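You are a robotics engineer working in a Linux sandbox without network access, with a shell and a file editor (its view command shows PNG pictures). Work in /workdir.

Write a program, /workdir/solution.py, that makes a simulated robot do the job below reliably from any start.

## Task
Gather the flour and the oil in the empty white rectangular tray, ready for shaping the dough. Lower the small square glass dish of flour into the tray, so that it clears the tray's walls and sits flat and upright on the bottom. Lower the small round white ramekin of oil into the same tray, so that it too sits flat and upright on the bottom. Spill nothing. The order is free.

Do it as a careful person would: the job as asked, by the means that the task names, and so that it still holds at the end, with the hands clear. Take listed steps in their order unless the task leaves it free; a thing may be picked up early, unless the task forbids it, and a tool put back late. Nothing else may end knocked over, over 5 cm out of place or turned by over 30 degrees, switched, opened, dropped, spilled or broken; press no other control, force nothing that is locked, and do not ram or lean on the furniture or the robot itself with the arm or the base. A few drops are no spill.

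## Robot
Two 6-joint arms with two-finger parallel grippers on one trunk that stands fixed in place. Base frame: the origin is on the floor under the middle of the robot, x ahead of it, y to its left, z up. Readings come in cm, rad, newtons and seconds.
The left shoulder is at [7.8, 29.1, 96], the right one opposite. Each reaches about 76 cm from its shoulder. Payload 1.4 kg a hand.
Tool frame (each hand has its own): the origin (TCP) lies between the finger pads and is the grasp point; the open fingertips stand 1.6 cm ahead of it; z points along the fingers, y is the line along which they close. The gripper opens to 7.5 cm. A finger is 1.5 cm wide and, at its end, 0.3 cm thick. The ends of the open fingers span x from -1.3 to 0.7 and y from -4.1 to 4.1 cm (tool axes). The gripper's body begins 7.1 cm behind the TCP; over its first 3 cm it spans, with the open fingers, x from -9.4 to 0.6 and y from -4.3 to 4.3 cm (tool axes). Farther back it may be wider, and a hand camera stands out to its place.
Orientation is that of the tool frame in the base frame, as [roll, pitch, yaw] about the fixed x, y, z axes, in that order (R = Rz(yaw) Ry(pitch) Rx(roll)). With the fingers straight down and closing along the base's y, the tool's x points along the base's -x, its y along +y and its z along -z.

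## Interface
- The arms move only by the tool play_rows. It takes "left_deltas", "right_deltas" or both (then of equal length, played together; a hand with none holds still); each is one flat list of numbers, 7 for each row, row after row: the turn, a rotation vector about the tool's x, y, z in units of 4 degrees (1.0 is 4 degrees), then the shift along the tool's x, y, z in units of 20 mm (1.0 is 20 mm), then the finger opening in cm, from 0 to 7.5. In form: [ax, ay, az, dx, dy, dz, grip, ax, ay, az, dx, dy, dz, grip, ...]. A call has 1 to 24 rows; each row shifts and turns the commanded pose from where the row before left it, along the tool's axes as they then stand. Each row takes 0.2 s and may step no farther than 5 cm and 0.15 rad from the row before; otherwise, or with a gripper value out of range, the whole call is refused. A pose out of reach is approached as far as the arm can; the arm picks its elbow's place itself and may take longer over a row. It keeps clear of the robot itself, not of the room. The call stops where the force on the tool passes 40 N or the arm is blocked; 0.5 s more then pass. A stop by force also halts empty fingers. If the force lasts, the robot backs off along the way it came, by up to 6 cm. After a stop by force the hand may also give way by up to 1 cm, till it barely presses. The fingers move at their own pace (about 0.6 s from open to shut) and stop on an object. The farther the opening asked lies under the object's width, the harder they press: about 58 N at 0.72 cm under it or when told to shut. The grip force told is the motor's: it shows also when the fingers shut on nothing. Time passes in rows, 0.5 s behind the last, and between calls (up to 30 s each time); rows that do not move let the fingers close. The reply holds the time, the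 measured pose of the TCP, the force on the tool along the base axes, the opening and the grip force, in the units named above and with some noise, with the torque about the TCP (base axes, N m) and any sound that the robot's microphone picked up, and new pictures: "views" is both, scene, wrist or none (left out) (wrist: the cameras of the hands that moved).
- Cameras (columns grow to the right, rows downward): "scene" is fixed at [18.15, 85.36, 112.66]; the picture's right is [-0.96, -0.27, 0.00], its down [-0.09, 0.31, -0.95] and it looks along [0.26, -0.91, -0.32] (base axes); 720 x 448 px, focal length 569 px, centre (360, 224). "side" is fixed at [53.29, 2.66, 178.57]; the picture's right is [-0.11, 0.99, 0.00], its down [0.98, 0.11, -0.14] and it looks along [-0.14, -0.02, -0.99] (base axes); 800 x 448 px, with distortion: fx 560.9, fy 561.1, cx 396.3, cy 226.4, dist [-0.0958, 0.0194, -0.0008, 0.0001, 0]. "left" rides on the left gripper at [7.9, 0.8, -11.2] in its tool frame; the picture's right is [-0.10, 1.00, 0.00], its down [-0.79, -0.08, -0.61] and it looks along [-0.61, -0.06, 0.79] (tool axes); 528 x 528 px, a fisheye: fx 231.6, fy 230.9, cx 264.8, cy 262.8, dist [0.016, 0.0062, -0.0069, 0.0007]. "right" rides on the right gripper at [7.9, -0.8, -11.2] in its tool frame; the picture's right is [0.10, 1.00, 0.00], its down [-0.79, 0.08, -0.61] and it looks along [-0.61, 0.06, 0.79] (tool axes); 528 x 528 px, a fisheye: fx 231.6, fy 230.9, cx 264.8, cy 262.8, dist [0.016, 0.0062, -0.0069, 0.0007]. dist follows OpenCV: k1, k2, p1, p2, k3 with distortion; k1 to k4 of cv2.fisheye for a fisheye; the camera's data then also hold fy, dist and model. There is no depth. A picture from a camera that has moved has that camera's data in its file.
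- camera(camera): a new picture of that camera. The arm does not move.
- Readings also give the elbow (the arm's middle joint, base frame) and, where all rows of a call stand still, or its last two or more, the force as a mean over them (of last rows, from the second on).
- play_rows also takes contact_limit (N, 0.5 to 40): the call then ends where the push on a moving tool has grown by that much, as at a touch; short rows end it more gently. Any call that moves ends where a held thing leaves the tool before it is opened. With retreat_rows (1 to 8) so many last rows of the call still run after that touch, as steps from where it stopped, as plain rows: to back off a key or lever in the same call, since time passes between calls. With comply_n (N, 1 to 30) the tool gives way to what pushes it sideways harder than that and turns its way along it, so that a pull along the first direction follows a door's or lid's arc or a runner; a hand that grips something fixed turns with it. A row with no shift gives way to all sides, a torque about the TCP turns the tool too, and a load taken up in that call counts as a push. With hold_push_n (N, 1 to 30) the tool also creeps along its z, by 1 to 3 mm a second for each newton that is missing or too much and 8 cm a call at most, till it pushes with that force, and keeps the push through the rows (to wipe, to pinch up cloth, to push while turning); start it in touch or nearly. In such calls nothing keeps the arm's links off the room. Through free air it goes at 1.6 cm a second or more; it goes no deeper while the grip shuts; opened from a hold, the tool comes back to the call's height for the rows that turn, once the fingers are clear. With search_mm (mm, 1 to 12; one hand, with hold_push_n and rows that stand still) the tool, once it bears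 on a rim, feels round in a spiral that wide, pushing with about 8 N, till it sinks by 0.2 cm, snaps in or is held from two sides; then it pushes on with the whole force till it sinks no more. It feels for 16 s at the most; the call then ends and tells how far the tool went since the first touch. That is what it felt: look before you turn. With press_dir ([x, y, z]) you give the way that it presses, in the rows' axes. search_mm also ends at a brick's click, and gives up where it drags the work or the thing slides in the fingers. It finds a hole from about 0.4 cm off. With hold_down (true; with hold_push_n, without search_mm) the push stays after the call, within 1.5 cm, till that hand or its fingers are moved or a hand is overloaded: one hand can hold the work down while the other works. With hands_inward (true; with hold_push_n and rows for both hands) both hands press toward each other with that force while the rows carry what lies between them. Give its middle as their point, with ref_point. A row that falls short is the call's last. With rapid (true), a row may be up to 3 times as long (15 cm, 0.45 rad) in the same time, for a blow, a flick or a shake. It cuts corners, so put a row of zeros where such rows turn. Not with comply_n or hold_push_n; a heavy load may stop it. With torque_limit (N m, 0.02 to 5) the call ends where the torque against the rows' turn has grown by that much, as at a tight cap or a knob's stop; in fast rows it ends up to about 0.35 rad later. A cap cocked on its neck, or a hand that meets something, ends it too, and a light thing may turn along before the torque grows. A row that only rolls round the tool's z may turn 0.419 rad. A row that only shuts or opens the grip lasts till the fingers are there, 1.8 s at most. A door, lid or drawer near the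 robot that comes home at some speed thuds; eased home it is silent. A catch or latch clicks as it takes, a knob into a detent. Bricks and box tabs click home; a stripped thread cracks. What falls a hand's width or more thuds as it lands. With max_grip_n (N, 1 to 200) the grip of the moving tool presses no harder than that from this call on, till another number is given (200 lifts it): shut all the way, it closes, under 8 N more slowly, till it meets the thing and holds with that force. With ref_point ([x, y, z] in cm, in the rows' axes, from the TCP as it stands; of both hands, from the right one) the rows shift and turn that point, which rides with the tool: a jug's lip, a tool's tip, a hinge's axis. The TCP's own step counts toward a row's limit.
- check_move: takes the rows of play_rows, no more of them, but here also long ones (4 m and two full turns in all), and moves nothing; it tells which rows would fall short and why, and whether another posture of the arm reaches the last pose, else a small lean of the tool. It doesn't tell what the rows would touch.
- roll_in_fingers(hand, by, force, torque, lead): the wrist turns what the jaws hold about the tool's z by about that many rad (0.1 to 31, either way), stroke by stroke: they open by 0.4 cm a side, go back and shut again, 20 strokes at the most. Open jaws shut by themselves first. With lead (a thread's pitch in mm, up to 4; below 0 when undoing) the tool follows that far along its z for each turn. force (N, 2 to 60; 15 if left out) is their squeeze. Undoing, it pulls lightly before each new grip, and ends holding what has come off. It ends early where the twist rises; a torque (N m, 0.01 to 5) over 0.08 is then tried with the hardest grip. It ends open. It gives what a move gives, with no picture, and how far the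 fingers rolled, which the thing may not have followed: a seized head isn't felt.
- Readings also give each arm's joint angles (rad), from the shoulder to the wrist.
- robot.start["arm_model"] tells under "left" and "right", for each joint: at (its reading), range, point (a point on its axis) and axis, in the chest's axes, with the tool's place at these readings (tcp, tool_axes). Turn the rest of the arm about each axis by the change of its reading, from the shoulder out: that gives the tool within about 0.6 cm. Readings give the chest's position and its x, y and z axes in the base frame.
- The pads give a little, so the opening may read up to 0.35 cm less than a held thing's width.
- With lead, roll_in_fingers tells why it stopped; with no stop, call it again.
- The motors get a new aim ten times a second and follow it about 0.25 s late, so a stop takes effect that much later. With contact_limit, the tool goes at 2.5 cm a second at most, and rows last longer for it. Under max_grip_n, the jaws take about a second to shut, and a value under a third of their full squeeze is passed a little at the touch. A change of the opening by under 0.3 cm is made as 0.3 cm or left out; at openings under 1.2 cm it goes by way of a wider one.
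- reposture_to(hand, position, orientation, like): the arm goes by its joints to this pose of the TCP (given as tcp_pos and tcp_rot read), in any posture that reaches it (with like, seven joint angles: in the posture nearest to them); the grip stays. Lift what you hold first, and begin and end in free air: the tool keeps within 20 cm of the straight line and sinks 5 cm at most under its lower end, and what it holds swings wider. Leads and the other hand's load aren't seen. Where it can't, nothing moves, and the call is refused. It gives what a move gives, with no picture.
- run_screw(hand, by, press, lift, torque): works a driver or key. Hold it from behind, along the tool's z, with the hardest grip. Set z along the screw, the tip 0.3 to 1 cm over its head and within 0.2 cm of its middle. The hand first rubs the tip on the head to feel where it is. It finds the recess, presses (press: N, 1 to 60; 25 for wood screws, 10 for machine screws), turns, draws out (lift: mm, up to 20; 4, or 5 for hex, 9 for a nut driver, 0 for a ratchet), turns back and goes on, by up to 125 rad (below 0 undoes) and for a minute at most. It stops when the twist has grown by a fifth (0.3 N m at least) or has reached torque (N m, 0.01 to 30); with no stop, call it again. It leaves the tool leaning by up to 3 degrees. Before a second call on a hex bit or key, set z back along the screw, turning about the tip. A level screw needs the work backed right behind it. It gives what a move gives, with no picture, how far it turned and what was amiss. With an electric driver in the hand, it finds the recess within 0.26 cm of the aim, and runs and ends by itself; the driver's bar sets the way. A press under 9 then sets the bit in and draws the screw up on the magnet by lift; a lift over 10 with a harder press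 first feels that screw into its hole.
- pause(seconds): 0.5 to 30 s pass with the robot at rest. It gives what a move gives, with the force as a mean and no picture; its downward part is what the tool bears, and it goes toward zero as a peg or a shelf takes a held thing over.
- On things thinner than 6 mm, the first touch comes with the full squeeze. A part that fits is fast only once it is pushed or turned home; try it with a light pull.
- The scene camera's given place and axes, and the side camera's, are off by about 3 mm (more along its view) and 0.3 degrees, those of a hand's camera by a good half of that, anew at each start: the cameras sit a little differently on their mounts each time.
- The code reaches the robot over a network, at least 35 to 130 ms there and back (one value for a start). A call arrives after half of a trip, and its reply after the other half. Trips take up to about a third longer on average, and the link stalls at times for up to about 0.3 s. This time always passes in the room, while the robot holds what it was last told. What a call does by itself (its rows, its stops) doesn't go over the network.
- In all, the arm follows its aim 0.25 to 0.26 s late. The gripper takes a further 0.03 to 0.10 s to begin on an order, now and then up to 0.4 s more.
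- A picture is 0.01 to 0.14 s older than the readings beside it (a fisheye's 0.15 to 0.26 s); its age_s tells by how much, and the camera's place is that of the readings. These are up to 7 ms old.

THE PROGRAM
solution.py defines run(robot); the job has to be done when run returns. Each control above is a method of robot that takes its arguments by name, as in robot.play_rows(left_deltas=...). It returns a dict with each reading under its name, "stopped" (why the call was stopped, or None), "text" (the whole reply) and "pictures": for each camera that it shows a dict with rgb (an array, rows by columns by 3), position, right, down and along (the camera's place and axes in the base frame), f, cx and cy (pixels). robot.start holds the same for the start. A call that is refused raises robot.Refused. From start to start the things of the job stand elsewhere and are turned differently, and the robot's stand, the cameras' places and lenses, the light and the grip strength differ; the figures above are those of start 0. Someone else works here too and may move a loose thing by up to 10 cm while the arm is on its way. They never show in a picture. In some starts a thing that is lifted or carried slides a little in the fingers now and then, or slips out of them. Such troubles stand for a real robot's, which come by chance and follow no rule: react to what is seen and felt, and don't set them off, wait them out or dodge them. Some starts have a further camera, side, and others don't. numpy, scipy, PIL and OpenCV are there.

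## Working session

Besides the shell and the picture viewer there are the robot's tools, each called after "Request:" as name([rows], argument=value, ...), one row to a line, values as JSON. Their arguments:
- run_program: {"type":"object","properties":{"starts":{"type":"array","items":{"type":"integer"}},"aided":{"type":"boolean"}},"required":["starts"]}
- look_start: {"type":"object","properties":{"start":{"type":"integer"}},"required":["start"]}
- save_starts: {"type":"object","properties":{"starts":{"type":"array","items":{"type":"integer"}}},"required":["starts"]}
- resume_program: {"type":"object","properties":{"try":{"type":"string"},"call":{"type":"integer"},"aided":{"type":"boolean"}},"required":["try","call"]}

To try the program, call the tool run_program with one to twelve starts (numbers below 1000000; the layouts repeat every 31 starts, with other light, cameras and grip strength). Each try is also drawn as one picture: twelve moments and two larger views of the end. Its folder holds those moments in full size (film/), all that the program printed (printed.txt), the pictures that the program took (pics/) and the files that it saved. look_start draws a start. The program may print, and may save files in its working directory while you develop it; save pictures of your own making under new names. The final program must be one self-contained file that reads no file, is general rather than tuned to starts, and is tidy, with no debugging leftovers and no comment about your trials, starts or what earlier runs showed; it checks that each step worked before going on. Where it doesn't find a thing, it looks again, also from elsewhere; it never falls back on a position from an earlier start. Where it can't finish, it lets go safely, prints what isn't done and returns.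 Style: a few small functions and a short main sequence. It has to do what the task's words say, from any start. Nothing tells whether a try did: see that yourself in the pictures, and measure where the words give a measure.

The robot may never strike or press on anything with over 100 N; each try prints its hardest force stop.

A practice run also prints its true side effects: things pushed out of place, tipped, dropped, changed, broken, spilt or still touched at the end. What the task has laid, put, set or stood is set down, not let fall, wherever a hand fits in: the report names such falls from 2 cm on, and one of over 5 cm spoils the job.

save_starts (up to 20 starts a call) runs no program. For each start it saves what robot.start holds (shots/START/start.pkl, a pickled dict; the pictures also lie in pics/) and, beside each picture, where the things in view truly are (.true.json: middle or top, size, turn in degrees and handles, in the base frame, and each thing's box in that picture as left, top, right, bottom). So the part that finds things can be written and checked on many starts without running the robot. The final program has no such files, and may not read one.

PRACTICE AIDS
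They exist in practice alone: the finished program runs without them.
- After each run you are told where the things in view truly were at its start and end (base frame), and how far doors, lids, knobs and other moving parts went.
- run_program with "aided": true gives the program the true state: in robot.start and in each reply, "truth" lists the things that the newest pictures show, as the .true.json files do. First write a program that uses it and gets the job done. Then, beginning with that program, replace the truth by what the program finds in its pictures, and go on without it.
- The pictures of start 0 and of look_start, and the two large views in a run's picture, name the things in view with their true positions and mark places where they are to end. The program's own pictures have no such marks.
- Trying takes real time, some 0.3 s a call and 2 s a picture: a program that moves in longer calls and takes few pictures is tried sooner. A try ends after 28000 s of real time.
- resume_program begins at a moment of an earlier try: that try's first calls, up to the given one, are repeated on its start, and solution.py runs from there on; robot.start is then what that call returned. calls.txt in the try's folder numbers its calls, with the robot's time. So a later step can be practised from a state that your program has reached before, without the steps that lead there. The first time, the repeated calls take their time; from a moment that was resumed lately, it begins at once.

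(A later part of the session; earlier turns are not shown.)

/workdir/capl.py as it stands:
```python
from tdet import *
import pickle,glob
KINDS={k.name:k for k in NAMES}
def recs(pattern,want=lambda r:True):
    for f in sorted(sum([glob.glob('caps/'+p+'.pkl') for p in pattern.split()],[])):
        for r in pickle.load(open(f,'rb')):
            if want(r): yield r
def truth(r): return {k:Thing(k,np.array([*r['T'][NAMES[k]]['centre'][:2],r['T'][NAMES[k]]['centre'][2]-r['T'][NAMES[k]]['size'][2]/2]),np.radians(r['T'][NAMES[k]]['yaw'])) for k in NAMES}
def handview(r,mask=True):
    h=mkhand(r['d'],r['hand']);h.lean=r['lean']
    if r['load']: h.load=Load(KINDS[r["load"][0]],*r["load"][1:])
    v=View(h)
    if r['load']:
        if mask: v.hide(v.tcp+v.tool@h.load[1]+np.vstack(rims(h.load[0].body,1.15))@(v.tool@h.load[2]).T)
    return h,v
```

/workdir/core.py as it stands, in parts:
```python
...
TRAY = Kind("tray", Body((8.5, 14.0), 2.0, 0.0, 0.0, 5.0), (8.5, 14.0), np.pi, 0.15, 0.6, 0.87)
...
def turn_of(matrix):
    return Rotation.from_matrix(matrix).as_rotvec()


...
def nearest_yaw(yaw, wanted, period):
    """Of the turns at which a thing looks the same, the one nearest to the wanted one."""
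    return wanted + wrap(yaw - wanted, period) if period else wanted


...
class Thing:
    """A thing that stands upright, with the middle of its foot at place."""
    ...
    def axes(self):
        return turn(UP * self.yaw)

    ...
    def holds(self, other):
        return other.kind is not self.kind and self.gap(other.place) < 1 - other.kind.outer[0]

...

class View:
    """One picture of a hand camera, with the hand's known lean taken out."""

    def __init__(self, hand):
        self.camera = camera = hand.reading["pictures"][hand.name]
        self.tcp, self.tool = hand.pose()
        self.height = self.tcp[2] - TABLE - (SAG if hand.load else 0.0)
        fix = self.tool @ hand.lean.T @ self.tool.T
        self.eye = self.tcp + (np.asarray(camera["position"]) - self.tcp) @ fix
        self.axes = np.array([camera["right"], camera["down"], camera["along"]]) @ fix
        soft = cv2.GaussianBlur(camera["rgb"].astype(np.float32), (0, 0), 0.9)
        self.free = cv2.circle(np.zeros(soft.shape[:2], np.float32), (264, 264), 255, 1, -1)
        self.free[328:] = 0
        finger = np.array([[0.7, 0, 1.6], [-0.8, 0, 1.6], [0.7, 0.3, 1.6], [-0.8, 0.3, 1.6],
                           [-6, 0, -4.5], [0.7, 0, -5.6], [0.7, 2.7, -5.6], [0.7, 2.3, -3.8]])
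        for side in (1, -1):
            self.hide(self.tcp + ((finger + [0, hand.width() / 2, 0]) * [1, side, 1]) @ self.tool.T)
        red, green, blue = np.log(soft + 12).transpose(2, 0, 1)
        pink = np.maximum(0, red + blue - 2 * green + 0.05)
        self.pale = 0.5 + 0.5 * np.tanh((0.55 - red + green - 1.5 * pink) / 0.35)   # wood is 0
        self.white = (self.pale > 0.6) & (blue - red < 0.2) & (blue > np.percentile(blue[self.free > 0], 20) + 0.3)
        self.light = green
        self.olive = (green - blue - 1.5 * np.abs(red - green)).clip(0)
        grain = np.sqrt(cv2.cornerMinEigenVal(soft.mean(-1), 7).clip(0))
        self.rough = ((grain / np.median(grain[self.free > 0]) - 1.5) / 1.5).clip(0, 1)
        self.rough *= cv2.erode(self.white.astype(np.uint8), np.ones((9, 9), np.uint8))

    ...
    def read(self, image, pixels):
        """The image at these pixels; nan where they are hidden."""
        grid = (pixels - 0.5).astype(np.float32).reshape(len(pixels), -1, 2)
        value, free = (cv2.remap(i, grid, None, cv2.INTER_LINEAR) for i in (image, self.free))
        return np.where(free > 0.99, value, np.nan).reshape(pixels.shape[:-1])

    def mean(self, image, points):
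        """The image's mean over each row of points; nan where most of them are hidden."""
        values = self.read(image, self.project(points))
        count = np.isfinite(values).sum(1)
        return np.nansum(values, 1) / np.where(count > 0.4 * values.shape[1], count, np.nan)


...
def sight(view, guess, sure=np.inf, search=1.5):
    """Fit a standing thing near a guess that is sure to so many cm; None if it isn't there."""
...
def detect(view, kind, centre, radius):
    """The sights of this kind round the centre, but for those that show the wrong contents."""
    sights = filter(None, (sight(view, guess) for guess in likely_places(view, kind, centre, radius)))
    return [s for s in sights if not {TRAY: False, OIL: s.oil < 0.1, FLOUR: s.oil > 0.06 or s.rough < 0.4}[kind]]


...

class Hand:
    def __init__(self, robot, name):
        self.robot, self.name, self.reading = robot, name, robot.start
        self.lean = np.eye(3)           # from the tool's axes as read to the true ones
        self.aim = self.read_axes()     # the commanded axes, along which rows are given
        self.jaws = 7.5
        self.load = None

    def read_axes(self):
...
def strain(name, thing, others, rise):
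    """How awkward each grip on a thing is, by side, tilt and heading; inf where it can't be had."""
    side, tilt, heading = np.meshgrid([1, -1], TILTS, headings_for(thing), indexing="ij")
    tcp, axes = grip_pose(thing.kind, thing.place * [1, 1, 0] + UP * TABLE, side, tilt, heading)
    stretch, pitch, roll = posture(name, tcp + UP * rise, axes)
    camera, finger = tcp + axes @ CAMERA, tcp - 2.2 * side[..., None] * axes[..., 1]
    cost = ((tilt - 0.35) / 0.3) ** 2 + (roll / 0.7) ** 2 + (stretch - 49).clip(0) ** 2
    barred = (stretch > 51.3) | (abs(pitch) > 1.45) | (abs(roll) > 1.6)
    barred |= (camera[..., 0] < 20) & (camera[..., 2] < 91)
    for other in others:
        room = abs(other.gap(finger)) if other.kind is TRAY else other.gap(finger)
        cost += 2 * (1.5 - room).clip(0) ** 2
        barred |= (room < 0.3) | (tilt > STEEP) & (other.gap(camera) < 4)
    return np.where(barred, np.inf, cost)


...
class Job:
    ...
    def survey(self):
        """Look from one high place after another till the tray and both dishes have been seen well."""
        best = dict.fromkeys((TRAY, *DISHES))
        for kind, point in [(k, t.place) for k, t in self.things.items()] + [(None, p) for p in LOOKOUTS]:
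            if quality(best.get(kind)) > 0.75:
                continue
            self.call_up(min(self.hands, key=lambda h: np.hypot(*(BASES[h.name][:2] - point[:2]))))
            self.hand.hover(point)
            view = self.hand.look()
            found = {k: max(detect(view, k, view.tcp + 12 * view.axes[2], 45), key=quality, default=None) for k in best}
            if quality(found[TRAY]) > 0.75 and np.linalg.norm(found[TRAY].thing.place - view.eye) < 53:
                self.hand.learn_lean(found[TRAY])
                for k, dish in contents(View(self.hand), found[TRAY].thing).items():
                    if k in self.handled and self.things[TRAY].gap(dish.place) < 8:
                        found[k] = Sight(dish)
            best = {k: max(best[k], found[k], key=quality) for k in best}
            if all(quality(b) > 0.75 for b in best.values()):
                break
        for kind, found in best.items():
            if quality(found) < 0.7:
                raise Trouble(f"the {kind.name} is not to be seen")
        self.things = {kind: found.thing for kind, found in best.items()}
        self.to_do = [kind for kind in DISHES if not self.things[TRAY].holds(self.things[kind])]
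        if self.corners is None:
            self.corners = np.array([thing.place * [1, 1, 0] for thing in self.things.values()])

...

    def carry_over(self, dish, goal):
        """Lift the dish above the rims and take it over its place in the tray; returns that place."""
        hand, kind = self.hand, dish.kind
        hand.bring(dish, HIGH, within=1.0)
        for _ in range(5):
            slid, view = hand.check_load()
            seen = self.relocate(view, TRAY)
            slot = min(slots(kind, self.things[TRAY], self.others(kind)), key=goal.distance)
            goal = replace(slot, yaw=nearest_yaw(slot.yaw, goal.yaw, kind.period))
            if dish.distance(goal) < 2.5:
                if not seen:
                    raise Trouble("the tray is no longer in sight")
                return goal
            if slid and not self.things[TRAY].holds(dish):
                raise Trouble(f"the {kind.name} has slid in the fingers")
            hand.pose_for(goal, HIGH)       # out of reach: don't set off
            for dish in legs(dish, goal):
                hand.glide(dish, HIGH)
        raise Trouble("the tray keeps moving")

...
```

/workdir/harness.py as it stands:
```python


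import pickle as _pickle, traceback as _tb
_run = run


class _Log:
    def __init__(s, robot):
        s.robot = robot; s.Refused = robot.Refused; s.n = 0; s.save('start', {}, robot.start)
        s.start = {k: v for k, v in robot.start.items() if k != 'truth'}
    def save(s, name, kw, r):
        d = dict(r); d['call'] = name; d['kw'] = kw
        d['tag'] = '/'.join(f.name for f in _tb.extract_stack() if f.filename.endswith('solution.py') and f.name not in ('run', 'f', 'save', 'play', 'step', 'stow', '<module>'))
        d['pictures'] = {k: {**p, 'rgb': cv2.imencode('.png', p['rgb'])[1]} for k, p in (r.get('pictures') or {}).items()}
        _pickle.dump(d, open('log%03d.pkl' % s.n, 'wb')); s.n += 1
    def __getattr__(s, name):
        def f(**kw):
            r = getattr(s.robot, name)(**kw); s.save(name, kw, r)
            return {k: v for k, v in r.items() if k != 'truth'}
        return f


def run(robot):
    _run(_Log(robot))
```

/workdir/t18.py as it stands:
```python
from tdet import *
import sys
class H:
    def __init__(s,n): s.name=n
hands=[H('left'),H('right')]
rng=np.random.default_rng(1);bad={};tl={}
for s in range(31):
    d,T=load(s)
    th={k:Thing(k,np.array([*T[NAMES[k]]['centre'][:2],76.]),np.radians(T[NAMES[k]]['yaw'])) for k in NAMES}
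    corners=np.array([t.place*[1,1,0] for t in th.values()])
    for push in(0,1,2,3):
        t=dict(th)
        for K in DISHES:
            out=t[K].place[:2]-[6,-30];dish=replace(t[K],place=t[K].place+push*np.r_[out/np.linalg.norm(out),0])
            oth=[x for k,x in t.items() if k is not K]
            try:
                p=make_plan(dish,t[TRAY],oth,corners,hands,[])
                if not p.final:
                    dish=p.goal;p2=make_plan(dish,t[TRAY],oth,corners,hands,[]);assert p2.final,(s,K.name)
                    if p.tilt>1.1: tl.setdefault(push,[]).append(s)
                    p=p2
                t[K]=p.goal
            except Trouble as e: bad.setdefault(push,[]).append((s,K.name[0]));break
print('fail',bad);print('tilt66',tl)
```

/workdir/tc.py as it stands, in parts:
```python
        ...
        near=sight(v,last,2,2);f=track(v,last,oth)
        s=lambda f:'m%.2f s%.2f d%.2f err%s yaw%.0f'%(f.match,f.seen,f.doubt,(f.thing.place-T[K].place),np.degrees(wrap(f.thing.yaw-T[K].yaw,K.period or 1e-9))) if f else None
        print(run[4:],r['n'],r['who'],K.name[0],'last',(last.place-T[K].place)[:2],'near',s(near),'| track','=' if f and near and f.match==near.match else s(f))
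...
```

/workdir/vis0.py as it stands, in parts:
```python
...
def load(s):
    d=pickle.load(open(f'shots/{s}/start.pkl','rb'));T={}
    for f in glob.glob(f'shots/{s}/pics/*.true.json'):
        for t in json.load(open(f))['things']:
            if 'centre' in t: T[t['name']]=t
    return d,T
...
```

```bash
cd /workdir && python - <<'E'
s=open('core.py').read()
def rep(a,b):
    global s
    assert s.count(a)==1,(s.count(a),a)
    s=s.replace(a,b)
rep('''(stretch - 49).clip(0) ** 2
    barred = (stretch > 51.3) |''','''(stretch - 49).clip(0) ** 2
    cost += 100 * (stretch - 51.3).clip(0)
    barred = (stretch > 52.8) |''')
open('core.py','w').write(s)
E
export OMP_NUM_THREADS=1 OPENBLAS_NUM_THREADS=1; python t18.py & python t14.py '013_start0 014_start27 014_start101 014_start104 014_start39' | cut -c1-140; wait
```

```text
013_start0 84 r l e [-0.4  3.2  0.4] ahead-2.7 side-1.7 t24 m0.95 d0.93 s0.43 eye h20.9
014_start101 64 r r e [ 0.2 -1.3 -0.5] ahead0.5 side1.2 t39 m0.91 d0.45 s0.41 eye h16.5
014_start27 62 r r e [-0.2 -1.7  0.2] ahead-1.7 side-0.3 t33 m0.91 d1.00 s0.39 eye h18.0
12 mean [-0.12 -0.16  0.   -0.27  0.11 31.01  0.93  0.48  0.46] sd [0.33 1.21 0.44 0.95 0.79 8.38 0.07 0.32 0.14]
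fail {}
tilt66 {2: [2, 7, 10, 14], 3: [2, 7, 10, 14, 15, 17], 1: [10]}
```

View /workdir/v/a.png

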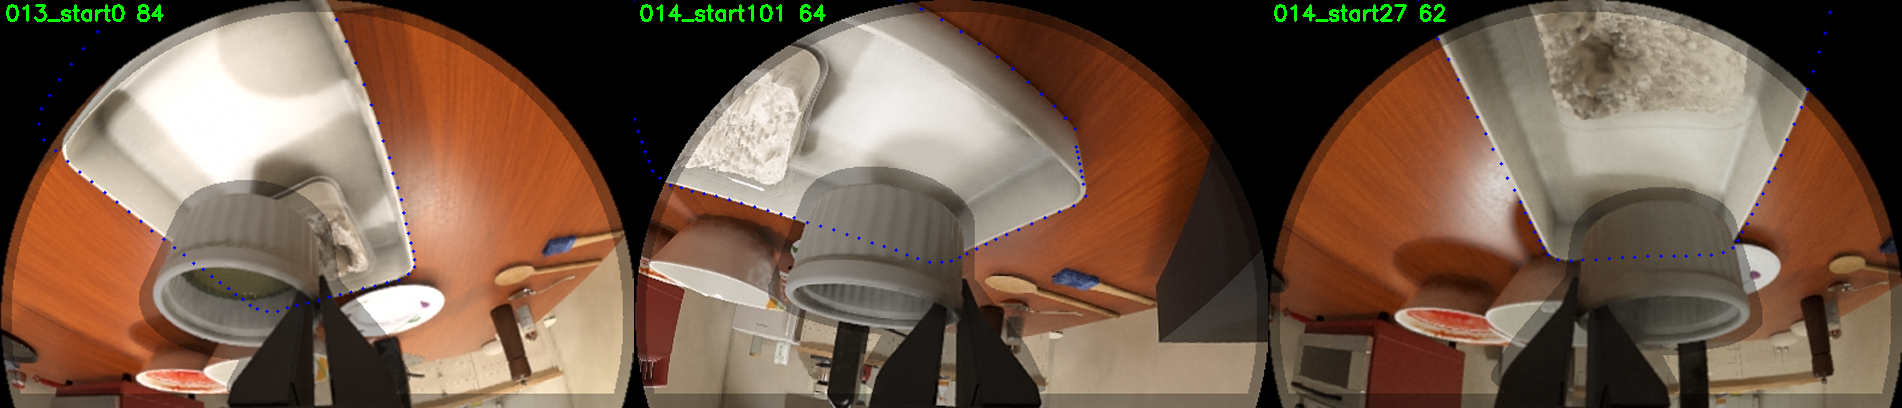

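```bash
cd /workdir && cat > t19.py <<'E'
from capl import *
for spec in sys.argv[1:]:
  run,n=spec.split(',')
  for r in recs(run,lambda r:r['n']==int(n) and r['kind']=='tray'):
    h,v=handview(r);T=truth(r);last=Thing(TRAY,*r['things']['tray']);d=v.tcp+v.tool@h.load.place
    def rel(p,t):return ((p-t.place)@t.axes)
    def show(w,f):
        if not f: print(w,None);return
        t=replace(f.thing,yaw=nearest_yaw(f.thing.yaw,T[TRAY].yaw,np.pi));e=rel(T[h.load.kind].place,T[TRAY])-rel(v.tcp+f.lean@(d-v.tcp),t)
        print(w,'m%.2f s%.2f d%.2f'%(f.match,f.seen,f.doubt),e,'lean',np.degrees(turn_of(f.lean)),'z%.1f'%f.thing.place[2])
    print(spec,'last',rel(last.place,T[TRAY]))
    for sr in(1,2,3): show('near%d'%sr,sight(v,last,2,sr))
    show('true',sight(v,T[TRAY],2,1.5))
    for f in detect(v,TRAY,last.place,14): show(' det',f)
E
export OMP_NUM_THREADS=1 OPENBLAS_NUM_THREADS=1; python t19.py 013_start0,84 013_start31,86 014_start27,62 014_start101,64
```

```text
013_start0,84 last [-1.6 -4.5  1.3]
near1 m0.51 s0.69 d0.55 [-0.5 -3.8  0.9] lean [-1.2  2.3  0. ] z78.0
near2 m0.40 s0.70 d0.34 [-0.4 -2.   0.4] lean [ 1.4 -0.7  0. ] z77.3
near3 m0.52 s0.62 d0.43 [-0.4 -1.6  0.4] lean [ 1.6 -0.8  0. ] z77.3
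true m0.95 s0.46 d0.84 [-0.3  2.3  0.2] lean [ 2.2 -2.2  0. ] z77.0
 det m0.95 s0.43 d0.96 [-0.4  3.2  0.4] lean [ 1.6 -1.4  0. ] z77.3
 det m0.95 s0.43 d0.95 [-0.4  3.2  0.4] lean [ 1.6 -1.4  0. ] z77.3
 det m0.95 s0.43 d0.93 [-0.4  3.2  0.4] lean [ 1.6 -1.5  0. ] z77.3
 det m0.51 s0.69 d0.54 [-0.5 -3.6  0.9] lean [-1.4  2.4  0. ] z78.1
013_start31,86 last [-1.4 -4.7  1.2]
near1 m0.42 s0.67 d0.45 [-0.5 -1.8  0.6] lean [ 0.9 -0.4  0. ] z77.2
near2 m0.42 s0.70 d0.46 [-0.5 -1.8  0.6] lean [ 0.9 -0.4  0. ] z77.2
near3 m0.42 s0.70 d0.46 [-0.5 -1.8  0.6] lean [ 0.9 -0.4  0. ] z77.2
true m0.95 s0.43 d0.97 [-0.4  2.1  0.3] lean [ 1.7 -1.9  0. ] z76.9
 det m0.95 s0.43 d1.02 [-0.5  3.1  0.5] lean [ 1.  -1.2  0. ] z77.1
 det m0.95 s0.43 d1.04 [-0.5  3.2  0.5] lean [ 1. -1.  0.] z77.2
 det m0.95 s0.43 d1.06 [-0.5  3.2  0.5] lean [ 1.  -1.1  0. ] z77.1
 det m0.87 s0.43 d5.52 [-0.5  0.4  0.5] lean [ 1.  -1.2  0. ] z77.1
 det m0.43 s0.69 d0.37 [-0.5 -1.1  0.6] lean [ 0.6 -0.6  0. ] z77.2
014_start27,62 last [ 1.  -1.5  0.5]
near1 m0.88 s0.39 d1.00 [-0.2 -1.7  0.2] lean [1.4 0.8 0. ] z75.7
near2 m0.88 s0.39 d1.00 [-0.2 -1.7  0.2] lean [1.4 0.8 0. ] z75.7
near3 m0.88 s0.39 d1.00 [-0.2 -1.7  0.2] lean [1.4 0.8 0. ] z75.7
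true m0.88 s0.39 d1.01 [-0.1 -1.1  0.2] lean [1.4 0.4 0. ] z75.7
 det m0.28 s0.36 d0.92 [ 3.2 -1.7  1.5] lean [-0.  0.  0.] z76.8
 det m0.88 s0.39 d1.20 [-0.1 -1.7  0.3] lean [1.4 0.7 0. ] z75.7
 det m0.21 s0.72 d0.47 [3.1 7.3 1.5] lean [-0.1  0.3  0. ] z76.9
 det m0.27 s0.36 d0.95 [ 3.1 -1.7  1.5] lean [ 0.  -0.2  0. ] z76.9
014_start101,64 last [-0.2 -1.7 -0.2]
near1 m0.88 s0.41 d0.45 [ 0.2 -1.3 -0.5] lean [-0.2 -0.5  0. ] z76.5
near2 m0.88 s0.41 d0.45 [ 0.2 -1.3 -0.5] lean [-0.2 -0.5  0. ] z76.5
near3 m0.88 s0.41 d0.45 [ 0.2 -1.3 -0.5] lean [-0.2 -0.5  0. ] z76.5
true m0.86 s0.42 d0.45 [ 0.3 -1.1 -0.4] lean [-0.3 -0.6  0. ] z76.6
 det m0.90 s0.42 d0.46 [ 0.2 -1.4 -0.6] lean [-0.2 -0.5  0. ] z76.5
 det m0.90 s0.42 d0.46 [ 0.2 -1.4 -0.6] lean [-0.2 -0.5  0. ] z76.5
 det m0.59 s0.57 d0.28 [  0.7 -11.9  -0.6] lean [ 0.2 -1.4  0. ] z76.5
 det m0.90 s0.42 d0.49 [ 0.2 -1.4 -0.6] lean [-0.2 -0.5  0. ] z76.5
```

```bash
cd /workdir && cat > t20.py <<'E'
from capl import *
import core,inspect,capl
R=[r for r in recs('009* 010* 011* 012* 013* 014*',lambda r:r['kind']=='tray' and r['who']=='carry_over' and r['load']) if truth(r)[TRAY].holds(truth(r)[KINDS[r['load'][0]]])]
np.set_printoptions(precision=2)
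im=R[0]['d']['pictures'][R[0]['hand']]['rgb'].mean(-1);yy,xx=np.mgrid[:528,:528];rr=np.hypot(xx-263.5,yy-263.5)
print([int(np.median(im[(abs(rr-k)<.5)&(yy<200)&(abs(xx-264)>60)])) for k in range(254,270)])
src=open('core.py').read()
for name,subs in eval(sys.argv[1]):
    s=src
    for a,b in subs: assert a in s,a;s=s.replace(a,b)
    exec(s[s.index('class View'):s.index('class Hand')],core.__dict__);capl.View=core.View;rows=[];lab=[]
    for r in R:
        h,v=handview(r);T=truth(r);last=Thing(TRAY,*r['things']['tray'])
        if r['run'] in('013_start0','013_start31'): last=replace(last,place=T[TRAY].place+[1.4,-.6,0])
        f=core.sight(v,last,2.0,2.0)
        if not f or f.match<.6: print('  none',r['run'],r['n']);continue
        d=v.tcp+v.tool@h.load.place
        def rel(p,t):return ((p-t.place)@t.axes)
        t=replace(f.thing,yaw=nearest_yaw(f.thing.yaw,T[TRAY].yaw,np.pi));d2=v.tcp+f.lean@(d-v.tcp)
        e=rel(T[h.load.kind].place,T[TRAY])-rel(d2,t);rows.append([*e,f.doubt]);lab.append(f"{r['run']},{r['n']}")
    rows=np.array(rows);w=np.argsort(-abs(rows[:,:2]).max(1))[:4]
    print(name,len(rows),'rms',np.sqrt((rows**2).mean(0)),'max',abs(rows).max(0),[(lab[i],rows[i,:2].round(1).tolist()) for i in w])
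E
export OMP_NUM_THREADS=1 OPENBLAS_NUM_THREADS=1; python t20.py "[('base',[]),('r260',[('(264, 264), 255','(264, 264), 260')]),('r262',[('(264, 264), 255','(264, 264), 262')])]"
```

```text
[121, 122, 124, 124, 123, 124, 124, 126, 128, 119, 62, 4, 0, 0, 0, 0]
base 82 rms [0.35 0.55 0.41 0.52] max [1.37 1.84 1.07 1.89] [('013_start0,84', [-0.3, 1.8]), ('014_start27,62', [-0.2, -1.7]), ('011_start18,88', [0.3, -1.6]), ('011_start14,27', [1.4, -0.5])]
r260 82 rms [0.33 0.53 0.41 0.52] max [1.25 1.71 1.05 1.89] [('014_start27,62', [-0.2, -1.7]), ('011_start18,88', [0.3, -1.6]), ('013_start0,84', [-0.3, 1.5]), ('014_start101,64', [0.2, -1.3])]
r262 82 rms [0.35 0.53 0.41 0.52] max [1.53 1.71 1.04 1.89] [('014_start27,62', [-0.2, -1.7]), ('011_start18,88', [0.3, -1.6]), ('012_start24,27', [-1.5, 0.2]), ('013_start0,84', [-0.3, 1.5])]
```

```bash
cd /workdir && sed -i 's/(264, 264), 255, 1, -1/(264, 264), 260, 1, -1/' core.py && python - <<'E'
s=open('core.py').read()
def rep(a,b):
    global s
    assert s.count(a)==1,(s.count(a),a)
    s=s.replace(a,b)
rep('''            found = {k: max(detect(view, k, view.tcp + 12 * view.axes[2], 45), key=quality, default=None) for k in best}
''','''            ahead = view.tcp + 12 * view.axes[2]
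            found = {k: max(detect(view, k, ahead, 45), key=quality, default=None) for k in best}
''')
open('core.py','w').write(s)
E
cp core.py solution.py && cp core.py core_v5.py && python -c "import solution" && grep -n "open(\|pickle\|truth\|print(" solution.py; wc -l solution.py
```

```text
797:            print(f"Setback: {trouble}.")
814:        print(f"Not done: the {kind.name} has not been seen standing in the tray.")
814 solution.py
```

Request:
run_program(starts=[200,201,202,203,204,205,206,207,208,209])

```text
start 200: the program ran to its end; ended at 179 s after 97 calls; force stops 0; side effects: none; picture: runs/015_start200/film.png
truly, at the start (base frame, cm): flour tub middle [60.5, -0.5, 78.6], turned 109.0 degrees; dough tray top [37.4, 13.1, 76.4], turned 51.0 degrees; oil dish middle [74.0, -6.2, 78.3], turned -136.0 degrees; dough tray middle [37.4, 13.1, 78.5], turned 51.0 degrees; mozzarella piece middle [69.0, 20.3, 79.4], turned -35.0 degrees; mozzarella piece middle [68.1, 23.7, 79.0], turned -55.0 degrees; flowered plate middle [57.9, 39.2, 76.9], turned -45.0 degrees; mozzarella piece middle [70.9, 18.7, 79.5], turned -42.0 degrees
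truly, at the end (base frame, cm): flour tub middle [33.5, 17.3, 79.0], turned 139.0 degrees; dough tray top [37.4, 13.1, 76.4], turned 51.0 degrees; oil dish middle [42.4, 9.5, 78.7], turned -161.0 degrees; pastry brush middle [24.0, 56.6, 76.6], turned -40.0 degrees; wooden spoon middle [31.8, 60.1, 76.8], turned -49.0 degrees; flour spoon middle [36.4, 66.1, 76.9], turned -42.0 degrees; pepper mill middle [48.1, 67.9, 85.0], turned -45.0 degrees; flowered plate middle [57.9, 39.2, 76.9], turned -45.0 degrees; dough tray middle [37.4, 13.1, 78.5], turned 51.0 degrees; bottle cap middle [71.6, 53.2, 106.1], turned 59.0 degrees

start 201: the program ran to its end; ended at 189 s after 102 calls; force stops 0; side effects: none; picture: runs/015_start201/film.png
truly, at the start (base frame, cm): flour tub middle [57.1, -0.3, 78.6], turned 96.0 degrees; dough tray top [41.3, 18.5, 76.4], turned 56.0 degrees; oil dish middle [75.3, -17.0, 78.3], turned 1.0 degrees; dough tray middle [41.3, 18.5, 78.5], turned 56.0 degrees
truly, at the end (base frame, cm): flour tub middle [45.7, 15.8, 79.0], turned 56.0 degrees; dough tray top [41.3, 18.5, 76.4], turned 56.0 degrees; oil dish middle [35.0, 23.4, 78.7], turned 23.0 degrees; pastry brush middle [20.5, 60.1, 76.6], turned -40.0 degrees; wooden spoon middle [28.3, 63.7, 76.8], turned -49.0 degrees; flour spoon middle [32.9, 69.7, 76.9], turned -42.0 degrees; pepper mill middle [44.5, 71.4, 85.0], turned -45.0 degrees; flowered plate middle [54.3, 42.7, 76.9], turned -45.0 degrees; dough tray middle [41.3, 18.5, 78.5], turned 56.0 degrees; bottle cap middle [68.1, 56.8, 106.1], turned 59.0 degrees; salt shaker middle [41.0, 77.8, 80.4], turned -45.0 degrees

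start 202: the program ran to its end; ended at 136 s after 78 calls; force stops 0; side effects: none; picture: runs/015_start202/film.png
truly, at the start (base frame, cm): flour tub middle [45.0, -49.6, 78.6], turned 32.0 degrees; dough tray top [37.4, -9.2, 76.4], turned 12.0 degrees; oil dish middle [43.1, -65.5, 78.3], turned 68.0 degrees; dough tray middle [37.4, -9.2, 78.5], turned 12.0 degrees; flowered plate middle [63.6, -8.3, 76.9], turned -90.0 degrees; mozzarella piece middle [58.2, -29.5, 79.4], turned -80.0 degrees; mozzarella piece middle [59.9, -26.5, 79.0], turned -100.0 degrees; mozzarella piece middle [58.4, -31.9, 79.5], turned -87.0 degrees
truly, at the end (base frame, cm): flour tub middle [39.8, -14.1, 79.0], turned 102.0 degrees; dough tray top [37.4, -9.2, 76.4], turned 12.0 degrees; oil dish middle [36.2, -1.8, 78.7], turned 143.0 degrees; mozzarella piece middle [58.4, -31.9, 79.5], turned -87.0 degrees; mozzarella piece middle [58.2, -29.5, 79.4], turned -80.0 degrees; pastry brush middle [52.0, 28.0, 76.6], turned -85.0 degrees; mozzarella piece middle [61.3, -34.2, 80.5], turned -89.0 degrees; mozzarella piece middle [59.7, -33.5, 78.4], turned -98.0 degrees; mozzarella piece middle [62.1, -31.3, 80.1], turned -56.0 degrees; mozzarella piece middle [60.3, -29.2, 79.1], turned -92.0 degrees; mozzarella piece middle [63.8, -34.8, 79.8], turned -91.0 degrees

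start 203: the program ran to its end; ended at 176 s after 102 calls; force stops 0; side effects: none; picture: runs/015_start203/film.png
truly, at the start (base frame, cm): flour tub middle [54.7, -8.9, 78.6], turned -116.0 degrees; dough tray top [37.3, 18.2, 76.4], turned -177.0 degrees; oil dish middle [71.0, -2.0, 78.3], turned -161.0 degrees; dough tray middle [37.3, 18.2, 78.5], turned -177.0 degrees; mozzarella piece middle [65.5, 23.9, 79.4], turned -35.0 degrees; mozzarella piece middle [64.6, 27.2, 79.0], turned -55.0 degrees; mozzarella piece middle [67.4, 22.3, 79.5], turned -42.0 degrees; flowered plate middle [54.4, 42.7, 76.9], turned -45.0 degrees; mozzarella piece middle [66.8, 25.5, 79.1], turned -47.0 degrees; mozzarella piece middle [67.7, 23.8, 77.8], turned -43.0 degrees; mozzarella piece middle [67.0, 26.7, 77.8], turned -59.0 degrees; mozzarella crumb middle [64.6, 32.9, 77.3], turned -30.0 degrees; mozzarella piece middle [69.6, 25.3, 80.1], turned -11.0 degrees; square bowl middle [68.5, 28.3, 80.4], turned -45.0 degrees; mozzarella piece middle [69.4, 22.1, 78.4], turned -53.0 degrees; mozzarella piece middle [71.1, 22.8, 80.5], turned -44.0 degrees
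truly, at the end (base frame, cm): flour tub middle [37.7, 12.3, 79.0], turned -87.0 degrees; dough tray top [37.3, 18.2, 76.4], turned -177.0 degrees; oil dish middle [37.9, 25.1, 78.7], turned -149.0 degrees; pastry brush middle [20.5, 60.1, 76.6], turned -40.0 degrees; wooden spoon middle [28.3, 63.6, 76.8], turned -49.0 degrees; flour spoon middle [32.9, 69.6, 76.9], turned -42.0 degrees; flowered plate middle [54.4, 42.7, 76.9], turned -45.0 degrees; dough tray middle [37.3, 18.2, 78.5], turned -177.0 degrees; pepper mill middle [44.5, 71.4, 85.0], turned -45.0 degrees; bottle cap middle [68.1, 56.8, 106.1], turned 59.0 degrees; salt shaker middle [41.0, 77.8, 80.4], turned -45.0 degrees
Setback: the ramekin has met something on its way down.

start 204: the program ran to its end; ended at 186 s after 102 calls; force stops 0; side effects: none; picture: runs/015_start204/film.png
truly, at the start (base frame, cm): flour tub middle [54.8, -15.3, 78.6], turned -146.0 degrees; dough tray top [44.9, 6.7, 76.4], turned 135.0 degrees; oil dish middle [73.1, -11.6, 78.3], turned 62.0 degrees; dough tray middle [44.9, 6.7, 78.5], turned 135.0 degrees; flowered plate middle [54.4, 35.6, 76.9], turned -45.0 degrees
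truly, at the end (base frame, cm): flour tub middle [40.7, 2.6, 79.0], turned -134.0 degrees; dough tray top [44.9, 6.7, 76.4], turned 135.0 degrees; oil dish middle [48.2, 10.3, 78.7], turned 61.0 degrees; pastry brush middle [20.5, 53.0, 76.6], turned -40.0 degrees; wooden spoon middle [28.3, 56.6, 76.8], turned -49.0 degrees; flour spoon middle [32.9, 62.6, 76.9], turned -42.0 degrees; pepper mill middle [44.5, 64.3, 85.0], turned -45.0 degrees; flowered plate middle [54.4, 35.6, 76.9], turned -45.0 degrees; salt shaker middle [41.0, 70.7, 80.4], turned -45.0 degrees; bottle cap middle [68.1, 49.7, 106.1], turned 59.0 degrees; olive oil bottle middle [68.1, 49.7, 91.3], turned 59.0 degrees

start 205: the program ran to its end; ended at 145 s after 81 calls; force stops 0; side effects: none; picture: runs/015_start205/film.png
truly, at the start (base frame, cm): flour tub middle [57.1, -6.9, 78.6], turned -19.0 degrees; dough tray top [30.9, 20.0, 76.4], turned -95.0 degrees; oil dish middle [65.4, -21.0, 78.3], turned -64.0 degrees; dough tray middle [30.9, 20.0, 78.5], turned -95.0 degrees; mozzarella piece middle [62.0, 20.3, 79.4], turned -35.0 degrees; mozzarella piece middle [61.1, 23.7, 79.0], turned -55.0 degrees; mozzarella piece middle [63.8, 18.7, 79.5], turned -42.0 degrees; mozzarella piece middle [63.3, 22.0, 79.1], turned -47.0 degrees; mozzarella piece middle [64.2, 20.3, 77.8], turned -43.0 degrees; mozzarella piece middle [63.5, 23.2, 77.8], turned -59.0 degrees; mozzarella piece middle [66.0, 21.8, 80.1], turned -11.0 degrees; mozzarella piece middle [65.9, 18.5, 78.4], turned -53.0 degrees; mozzarella crumb middle [61.0, 29.3, 77.3], turned -30.0 degrees; flowered plate middle [50.8, 39.2, 76.9], turned -45.0 degrees; square bowl middle [65.0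, 24.7, 80.4], turned -45.0 degrees; mozzarella crumb middle [62.9, 25.8, 76.9], turned -43.0 degrees
truly, at the end (base frame, cm): flour tub middle [36.9, 19.4, 79.0], turned -4.0 degrees; dough tray top [30.9, 20.0, 76.4], turned -95.0 degrees; oil dish middle [24.9, 21.2, 78.7], turned 0.0 degrees; wooden spoon middle [24.7, 60.1, 76.8], turned -49.0 degrees; pepper mill middle [41.0, 67.9, 85.0], turned -45.0 degrees; flour spoon middle [29.3, 66.1, 76.9], turned -42.0 degrees; flowered plate middle [50.8, 39.2, 76.9], turned -45.0 degrees; bottle cap middle [64.6, 53.2, 106.1], turned 59.0 degrees; dough tray middle [30.9, 20.0, 78.5], turned -95.0 degrees; olive oil bottle middle [64.6, 53.2, 91.3], turned 59.0 degrees; basil sprig middle [60.5, 36.0, 78.6], turned -52.0 degrees

start 206: the program ran to its end; ended at 187 s after 104 calls; force stops 0; side effects: none; picture: runs/015_start206/film.png
truly, at the start (base frame, cm): flour tub middle [59.5, 0.8, 78.6], turned -137.0 degrees; dough tray top [36.6, 13.3, 76.4], turned 74.0 degrees; oil dish middle [71.9, -21.5, 78.3], turned -25.0 degrees; dough tray middle [36.6, 13.3, 78.5], turned 74.0 degrees; mozzarella piece middle [62.0, 20.3, 79.4], turned -35.0 degrees; mozzarella piece middle [61.1, 23.7, 79.0], turned -55.0 degrees; mozzarella piece middle [63.8, 18.8, 79.5], turned -42.0 degrees; mozzarella piece middle [63.3, 22.0, 79.1], turned -47.0 degrees; flowered plate middle [50.8, 39.2, 76.9], turned -45.0 degrees; mozzarella piece middle [63.5, 23.2, 77.8], turned -59.0 degrees; mozzarella piece middle [66.0, 21.8, 80.1], turned -11.0 degrees; square bowl middle [65.0, 24.8, 80.4], turned -45.0 degrees; mozzarella piece middle [65.9, 18.6, 78.4], turned -53.0 degrees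; mozzarella piece middle [67.5, 19.3, 80.5], turned -44.0 degrees; mozzarella piece middle [66.8, 24.5, 77.4], turned -45.0 degrees; mozzarella piece middle [69.7, 20.5, 79.8], turned -46.0 degrees
truly, at the end (base frame, cm): flour tub middle [42.5, 11.7, 79.0], turned -107.0 degrees; dough tray top [36.6, 13.3, 76.4], turned 74.0 degrees; oil dish middle [30.1, 15.2, 78.7], turned 15.0 degrees; wooden spoon middle [24.7, 60.1, 76.8], turned -49.0 degrees; pastry brush middle [16.9, 56.6, 76.6], turned -40.0 degrees; pepper mill middle [41.0, 67.9, 85.0], turned -45.0 degrees; flour spoon middle [29.3, 66.1, 76.9], turned -42.0 degrees; flowered plate middle [50.8, 39.2, 76.9], turned -45.0 degrees; bottle cap middle [64.6, 53.3, 106.1], turned 59.0 degrees; olive oil bottle middle [64.6, 53.3, 91.3], turned 59.0 degrees; dough tray middle [36.6, 13.3, 78.5], turned 74.0 degrees; basil sprig middle [60.5, 36.1, 78.6], turned -52.0 degrees

start 207: the program ran to its end; ended at 193 s after 106 calls; force stops 0; side effects: none; picture: runs/015_start207/film.png
truly, at the start (base frame, cm): flour tub middle [59.7, 7.8, 78.6], turned 12.0 degrees; dough tray top [32.4, 15.7, 76.4], turned 44.0 degrees; oil dish middle [63.7, -11.0, 78.3], turned 84.0 degrees; dough tray middle [32.4, 15.7, 78.5], turned 44.0 degrees; mozzarella piece middle [62.0, 27.4, 79.4], turned -35.0 degrees; mozzarella piece middle [63.8, 25.8, 79.5], turned -42.0 degrees; mozzarella piece middle [61.1, 30.7, 79.0], turned -55.0 degrees; mozzarella piece middle [63.3, 29.1, 79.1], turned -47.0 degrees; mozzarella piece middle [63.5, 30.3, 77.8], turned -59.0 degrees; mozzarella piece middle [65.9, 25.6, 78.4], turned -53.0 degrees; mozzarella piece middle [66.0, 28.8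, 80.1], turned -11.0 degrees; mozzarella piece middle [67.5, 26.3, 80.5], turned -44.0 degrees; square bowl middle [65.0, 31.8, 80.4], turned -45.0 degrees; flowered plate middle [50.8, 46.2, 76.9], turned -45.0 degrees; mozzarella piece middle [66.8, 31.5, 77.4], turned -45.0 degrees; mozzarella piece middle [69.7, 27.6, 79.8], turned -46.0 degrees
truly, at the end (base frame, cm): flour tub middle [36.6, 11.3, 79.0], turned -46.0 degrees; dough tray top [32.4, 15.7, 76.4], turned 44.0 degrees; oil dish middle [27.6, 21.0, 78.7], turned 131.0 degrees; flowered plate middle [50.8, 46.2, 76.9], turned -45.0 degrees; pastry brush middle [17.0, 63.6, 76.6], turned -40.0 degrees; wooden spoon middle [24.7, 67.2, 76.8], turned -49.0 degrees; bottle cap middle [64.6, 60.3, 106.1], turned 59.0 degrees; dough tray middle [32.4, 15.7, 78.5], turned 44.0 degrees; flour spoon middle [29.3, 73.2, 76.9], turned -42.0 degrees; pepper mill middle [41.0, 75.0, 85.0], turned -45.0 degrees; olive oil bottle middle [64.6, 60.3, 91.3], turned 59.0 degrees; basil sprig middle [60.5, 43.1, 78.6], turned -52.0 degrees; mozzarella piece middle [61.1, 30.7, 79.0], turned -55.0 degrees
Setback: the ramekin has slid in the fingers.

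start 208: the program ran to its end; ended at 208 s after 109 calls; force stops 0; side effects: none; picture: runs/015_start208/film.png
truly, at the start (base frame, cm): flour tub middle [64.3, -0.2, 78.6], turned -80.0 degrees; dough tray top [42.6, 18.5, 76.4], turned 44.0 degrees; oil dish middle [64.3, -20.0, 78.3], turned -143.0 degrees; dough tray middle [42.6, 18.5, 78.5], turned 44.0 degrees; mozzarella piece middle [69.0, 20.3, 79.4], turned -35.0 degrees; mozzarella piece middle [68.1, 23.7, 79.0], turned -55.0 degrees; flowered plate middle [57.9, 39.2, 76.9], turned -45.0 degrees; mozzarella piece middle [70.9, 18.8, 79.5], turned -42.0 degrees; mozzarella piece middle [70.4, 22.0, 79.1], turned -47.0 degrees
truly, at the end (base frame, cm): flour tub middle [39.1, 23.8, 79.0], turned -45.0 degrees; dough tray top [42.6, 18.5, 76.4], turned 44.0 degrees; oil dish middle [47.1, 14.2, 78.7], turned -120.0 degrees; pastry brush middle [24.0, 56.6, 76.6], turned -40.0 degrees; wooden spoon middle [31.8, 60.1, 76.8], turned -49.0 degrees; flour spoon middle [36.4, 66.1, 76.9], turned -42.0 degrees; pepper mill middle [48.1, 67.9, 85.0], turned -45.0 degrees; dough tray middle [42.6, 18.5, 78.5], turned 44.0 degrees; flowered plate middle [57.9, 39.2, 76.9], turned -45.0 degrees; salt shaker middle [44.5, 74.3, 80.4], turned -45.0 degrees; bottle cap middle [71.6, 53.3, 106.1], turned 59.0 degrees
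Setback: the flour dish has left the fingers.

start 209: the program ran to its end; ended at 114 s after 66 calls; force stops 0; side effects: none; picture: runs/015_start209/film.png
truly, at the start (base frame, cm): flour tub middle [49.4, 0.7, 78.6], turned 47.0 degrees; dough tray top [35.1, 22.5, 76.4], turned -51.0 degrees; oil dish middle [58.3, 10.7, 78.3], turned -78.0 degrees; dough tray middle [35.1, 22.5, 78.5], turned -51.0 degrees; flowered plate middle [50.8, 46.2, 76.9], turned -45.0 degrees; mozzarella piece middle [61.9, 27.4, 79.4], turned -35.0 degrees; mozzarella piece middle [61.1, 30.8, 79.0], turned -55.0 degrees; mozzarella piece middle [63.8, 25.8, 79.5], turned -42.0 degrees; mozzarella piece middle [63.3, 29.1, 79.1], turned -47.0 degrees; mozzarella piece middle [63.5, 30.3, 77.8], turned -59.0 degrees; square bowl middle [65.0, 31.8, 80.4], turned -45.0 degrees; mozzarella piece middle [66.0, 28.9, 80.1], turned -11.0 degrees; mozzarella piece middle [65.9, 25.6, 78.4], turned -53.0 degrees; mozzarella piece middle [67.5, 26.3, 80.5], turned -44.0 degrees; mozzarella piece middle [66.8, 31.5, 77.4], turned -45.0 degrees; basil sprig middle [60.5, 43.1, 78.6], turned -52.0 degrees
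truly, at the end (base frame, cm): flour tub middle [31.3, 20.2, 79.0], turned 38.0 degrees; dough tray top [35.1, 22.5, 76.4], turned -51.0 degrees; oil dish middle [41.1, 26.6, 78.7], turned -69.0 degrees; pastry brush middle [16.9, 63.6, 76.6], turned -40.0 degrees; wooden spoon middle [24.7, 67.2, 76.8], turned -49.0 degrees; flowered plate middle [50.8, 46.2, 76.9], turned -45.0 degrees; dough tray middle [35.1, 22.5, 78.5], turned -51.0 degrees; bottle cap middle [64.6, 60.3, 106.1], turned 59.0 degrees; flour spoon middle [29.3, 73.2, 76.9], turned -42.0 degrees; pepper mill middle [41.0, 75.0, 85.0], turned -45.0 degrees; olive oil bottle middle [64.6, 60.3, 91.3], turned 59.0 degrees; basil sprig middle [60.5, 43.1, 78.6], turned -52.0 degrees; mozzarella piece middle [61.1, 30.8, 79.0], turned -55.0 degrees
```

```bash
cd /workdir && ls runs/015_start203 runs/015_start203/film | head -40; cat > meas.py <<'E'
import numpy as np,sys
def meas(name,f,fy,t,ty,o):
    a=np.radians(ty);R=np.array([[np.cos(a),-np.sin(a)],[np.sin(a),np.cos(a)]])
    F=(np.array(f)-t)@R;O=(np.array(o)-t)@R;y=np.radians((fy-ty+45)%90-45);h=5.4*(np.cos(y)+abs(np.sin(y))*0.7)
    q=np.abs(O-F)-5.4;gap=np.linalg.norm(np.maximum(q,0))-4.5
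    print(name,'flour',F.round(1),'yaw%.0f'%np.degrees(y),'wall gap %.1f'%min(8.2-abs(F[0])-h,13.7-abs(F[1])-h),'| oil',O.round(1),'wall gap %.1f'%min(8.2-abs(O[0])-4.5,13.7-abs(O[1])-4.5),'| between %.1f'%gap)
for l in sys.stdin:
    v=l.split();n=list(map(float,v[1:]));meas(v[0],n[0:2],n[2],np.array(n[3:5]),n[5],n[6:8])
E
python meas.py <<'E'
200 33.5 17.3 139 37.4 13.1 51 42.4 9.5
201 45.7 15.8 56 41.3 18.5 56 35.0 23.4
202 39.8 -14.1 102 37.4 -9.2 12 36.2 -1.8
203 37.7 12.3 -87 37.3 18.2 -177 37.9 25.1
204 40.7 2.6 -134 44.9 6.7 135 48.2 10.3
205 36.9 19.4 -4 30.9 20.0 -95 24.9 21.2
206 42.5 11.7 -107 36.6 13.3 74 30.1 15.2
207 36.6 11.3 -46 32.4 15.7 44 27.6 21.0
208 39.1 23.8 -45 42.6 18.5 44 47.1 14.2
209 31.3 20.2 38 35.1 22.5 -51 41.1 26.6
E
sed -n 50,70p runs/015_start203/calls.txt | cut -c1-200
```

```text
runs/015_start203:
calls.txt
film
film.png
pics
printed.txt
solution.py

runs/015_start203/film:
00_0s.png
01_15s.png
02_32s.png
03_46s.png
04_57s.png
05_80s.png
06_92s.png
07_109s.png
08_123s.png
09_137s.png
10_165s.png
11_176s.png
200 flour [0.8 5.7] yaw-2 wall gap 1.9 | oil [ 0.3 -6.2] wall gap 3.0 | between 1.9
201 flour [ 0.2 -5.2] yaw0 wall gap 2.6 | oil [0.5 8. ] wall gap 1.2 | between 3.2
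202 flour [ 1.3 -5.3] yaw0 wall gap 1.5 | oil [0.4 7.5] wall gap 1.7 | between 2.9
203 flour [-0.1  5.9] yaw0 wall gap 2.4 | oil [-1.  -6.9] wall gap 2.3 | between 2.9
204 flour [0.1 5.9] yaw1 wall gap 2.4 | oil [ 0.2 -4.9] wall gap 3.5 | between 0.8
205 flour [0.1 6. ] yaw1 wall gap 2.2 | oil [-0.7 -6.1] wall gap 3.0 | between 2.2
206 flour [ 0.1 -6.1] yaw-1 wall gap 2.1 | oil [0.  6.8] wall gap 2.4 | between 3.0
207 flour [-0.  -6.1] yaw0 wall gap 2.2 | oil [0.2 7.1] wall gap 2.1 | between 3.3
208 flour [1.2 6.2] yaw1 wall gap 1.6 | oil [ 0.2 -6.2] wall gap 3.0 | between 2.6
209 flour [-0.6 -4.4] yaw-1 wall gap 2.1 | oil [0.6 7.2] wall gap 2.0 | between 1.7
50 87.7 s play_rows
51 89.2 s play_rows
52 91.0 s play_rows
53 91.7 s play_rows
54 93.5 s play_rows
55 95.3 s play_rows
56 96.9 s play_rows
57 98.5 s play_rows
58 99.3 s play_rows
59 102.0 s play_rows
60 102.8 s play_rows
61 105.3 s play_rows
62 106.9 s play_rows
63 108.7 s play_rows
64 109.9 s play_rows
65 111.1 s play_rows
66 112.7 s play_rows
67 114.5 s play_rows
68 116.7 s play_rows
69 118.3 s play_rows
70 122.7 s play_rows
```

View /workdir/runs/015_start203/film.png

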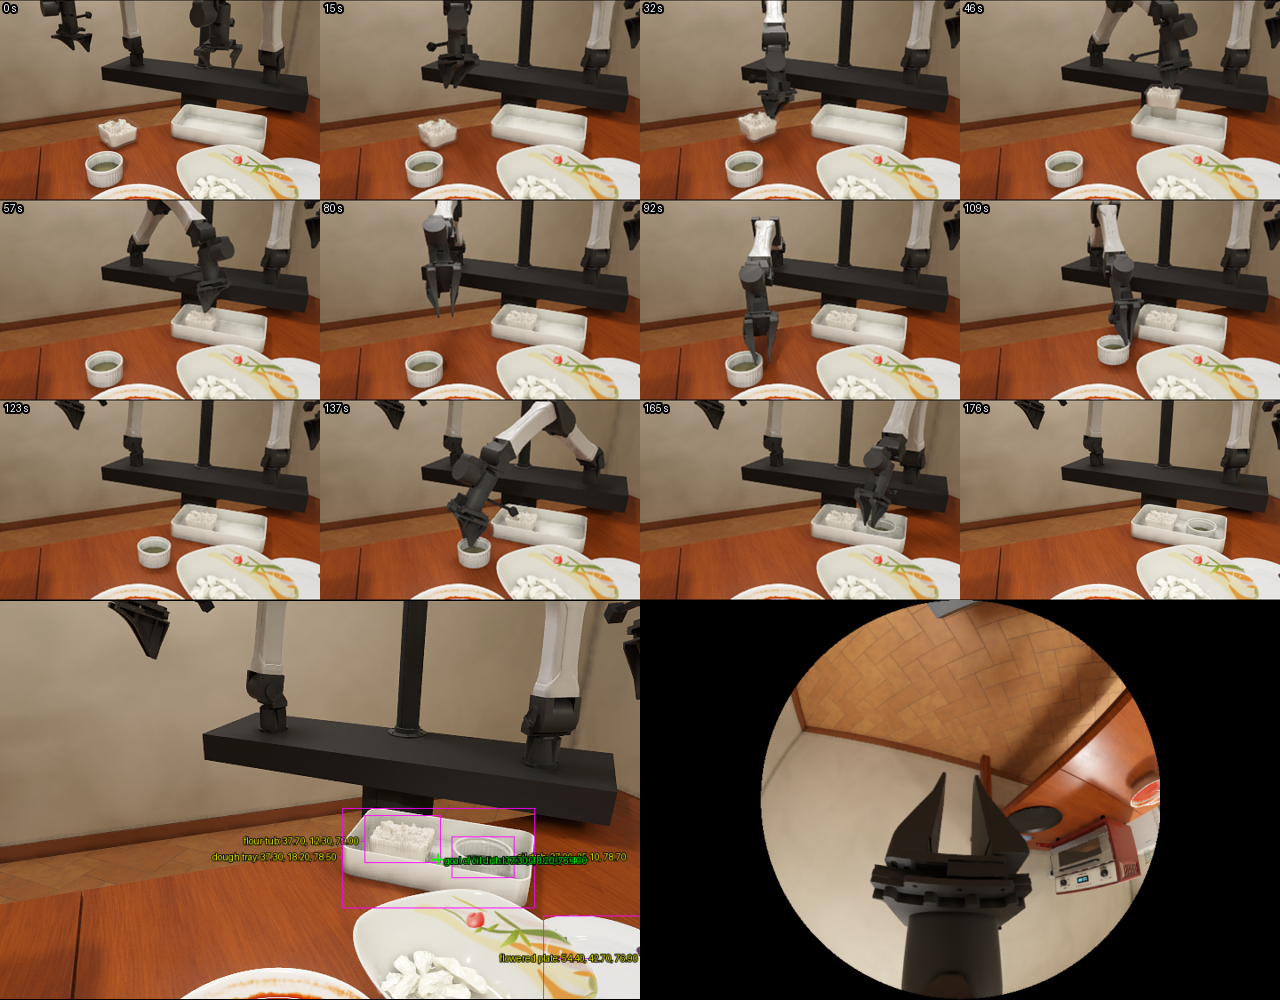

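```bash
cd /workdir && cat core.py harness.py > solution.py
```

```text
(no output)
```

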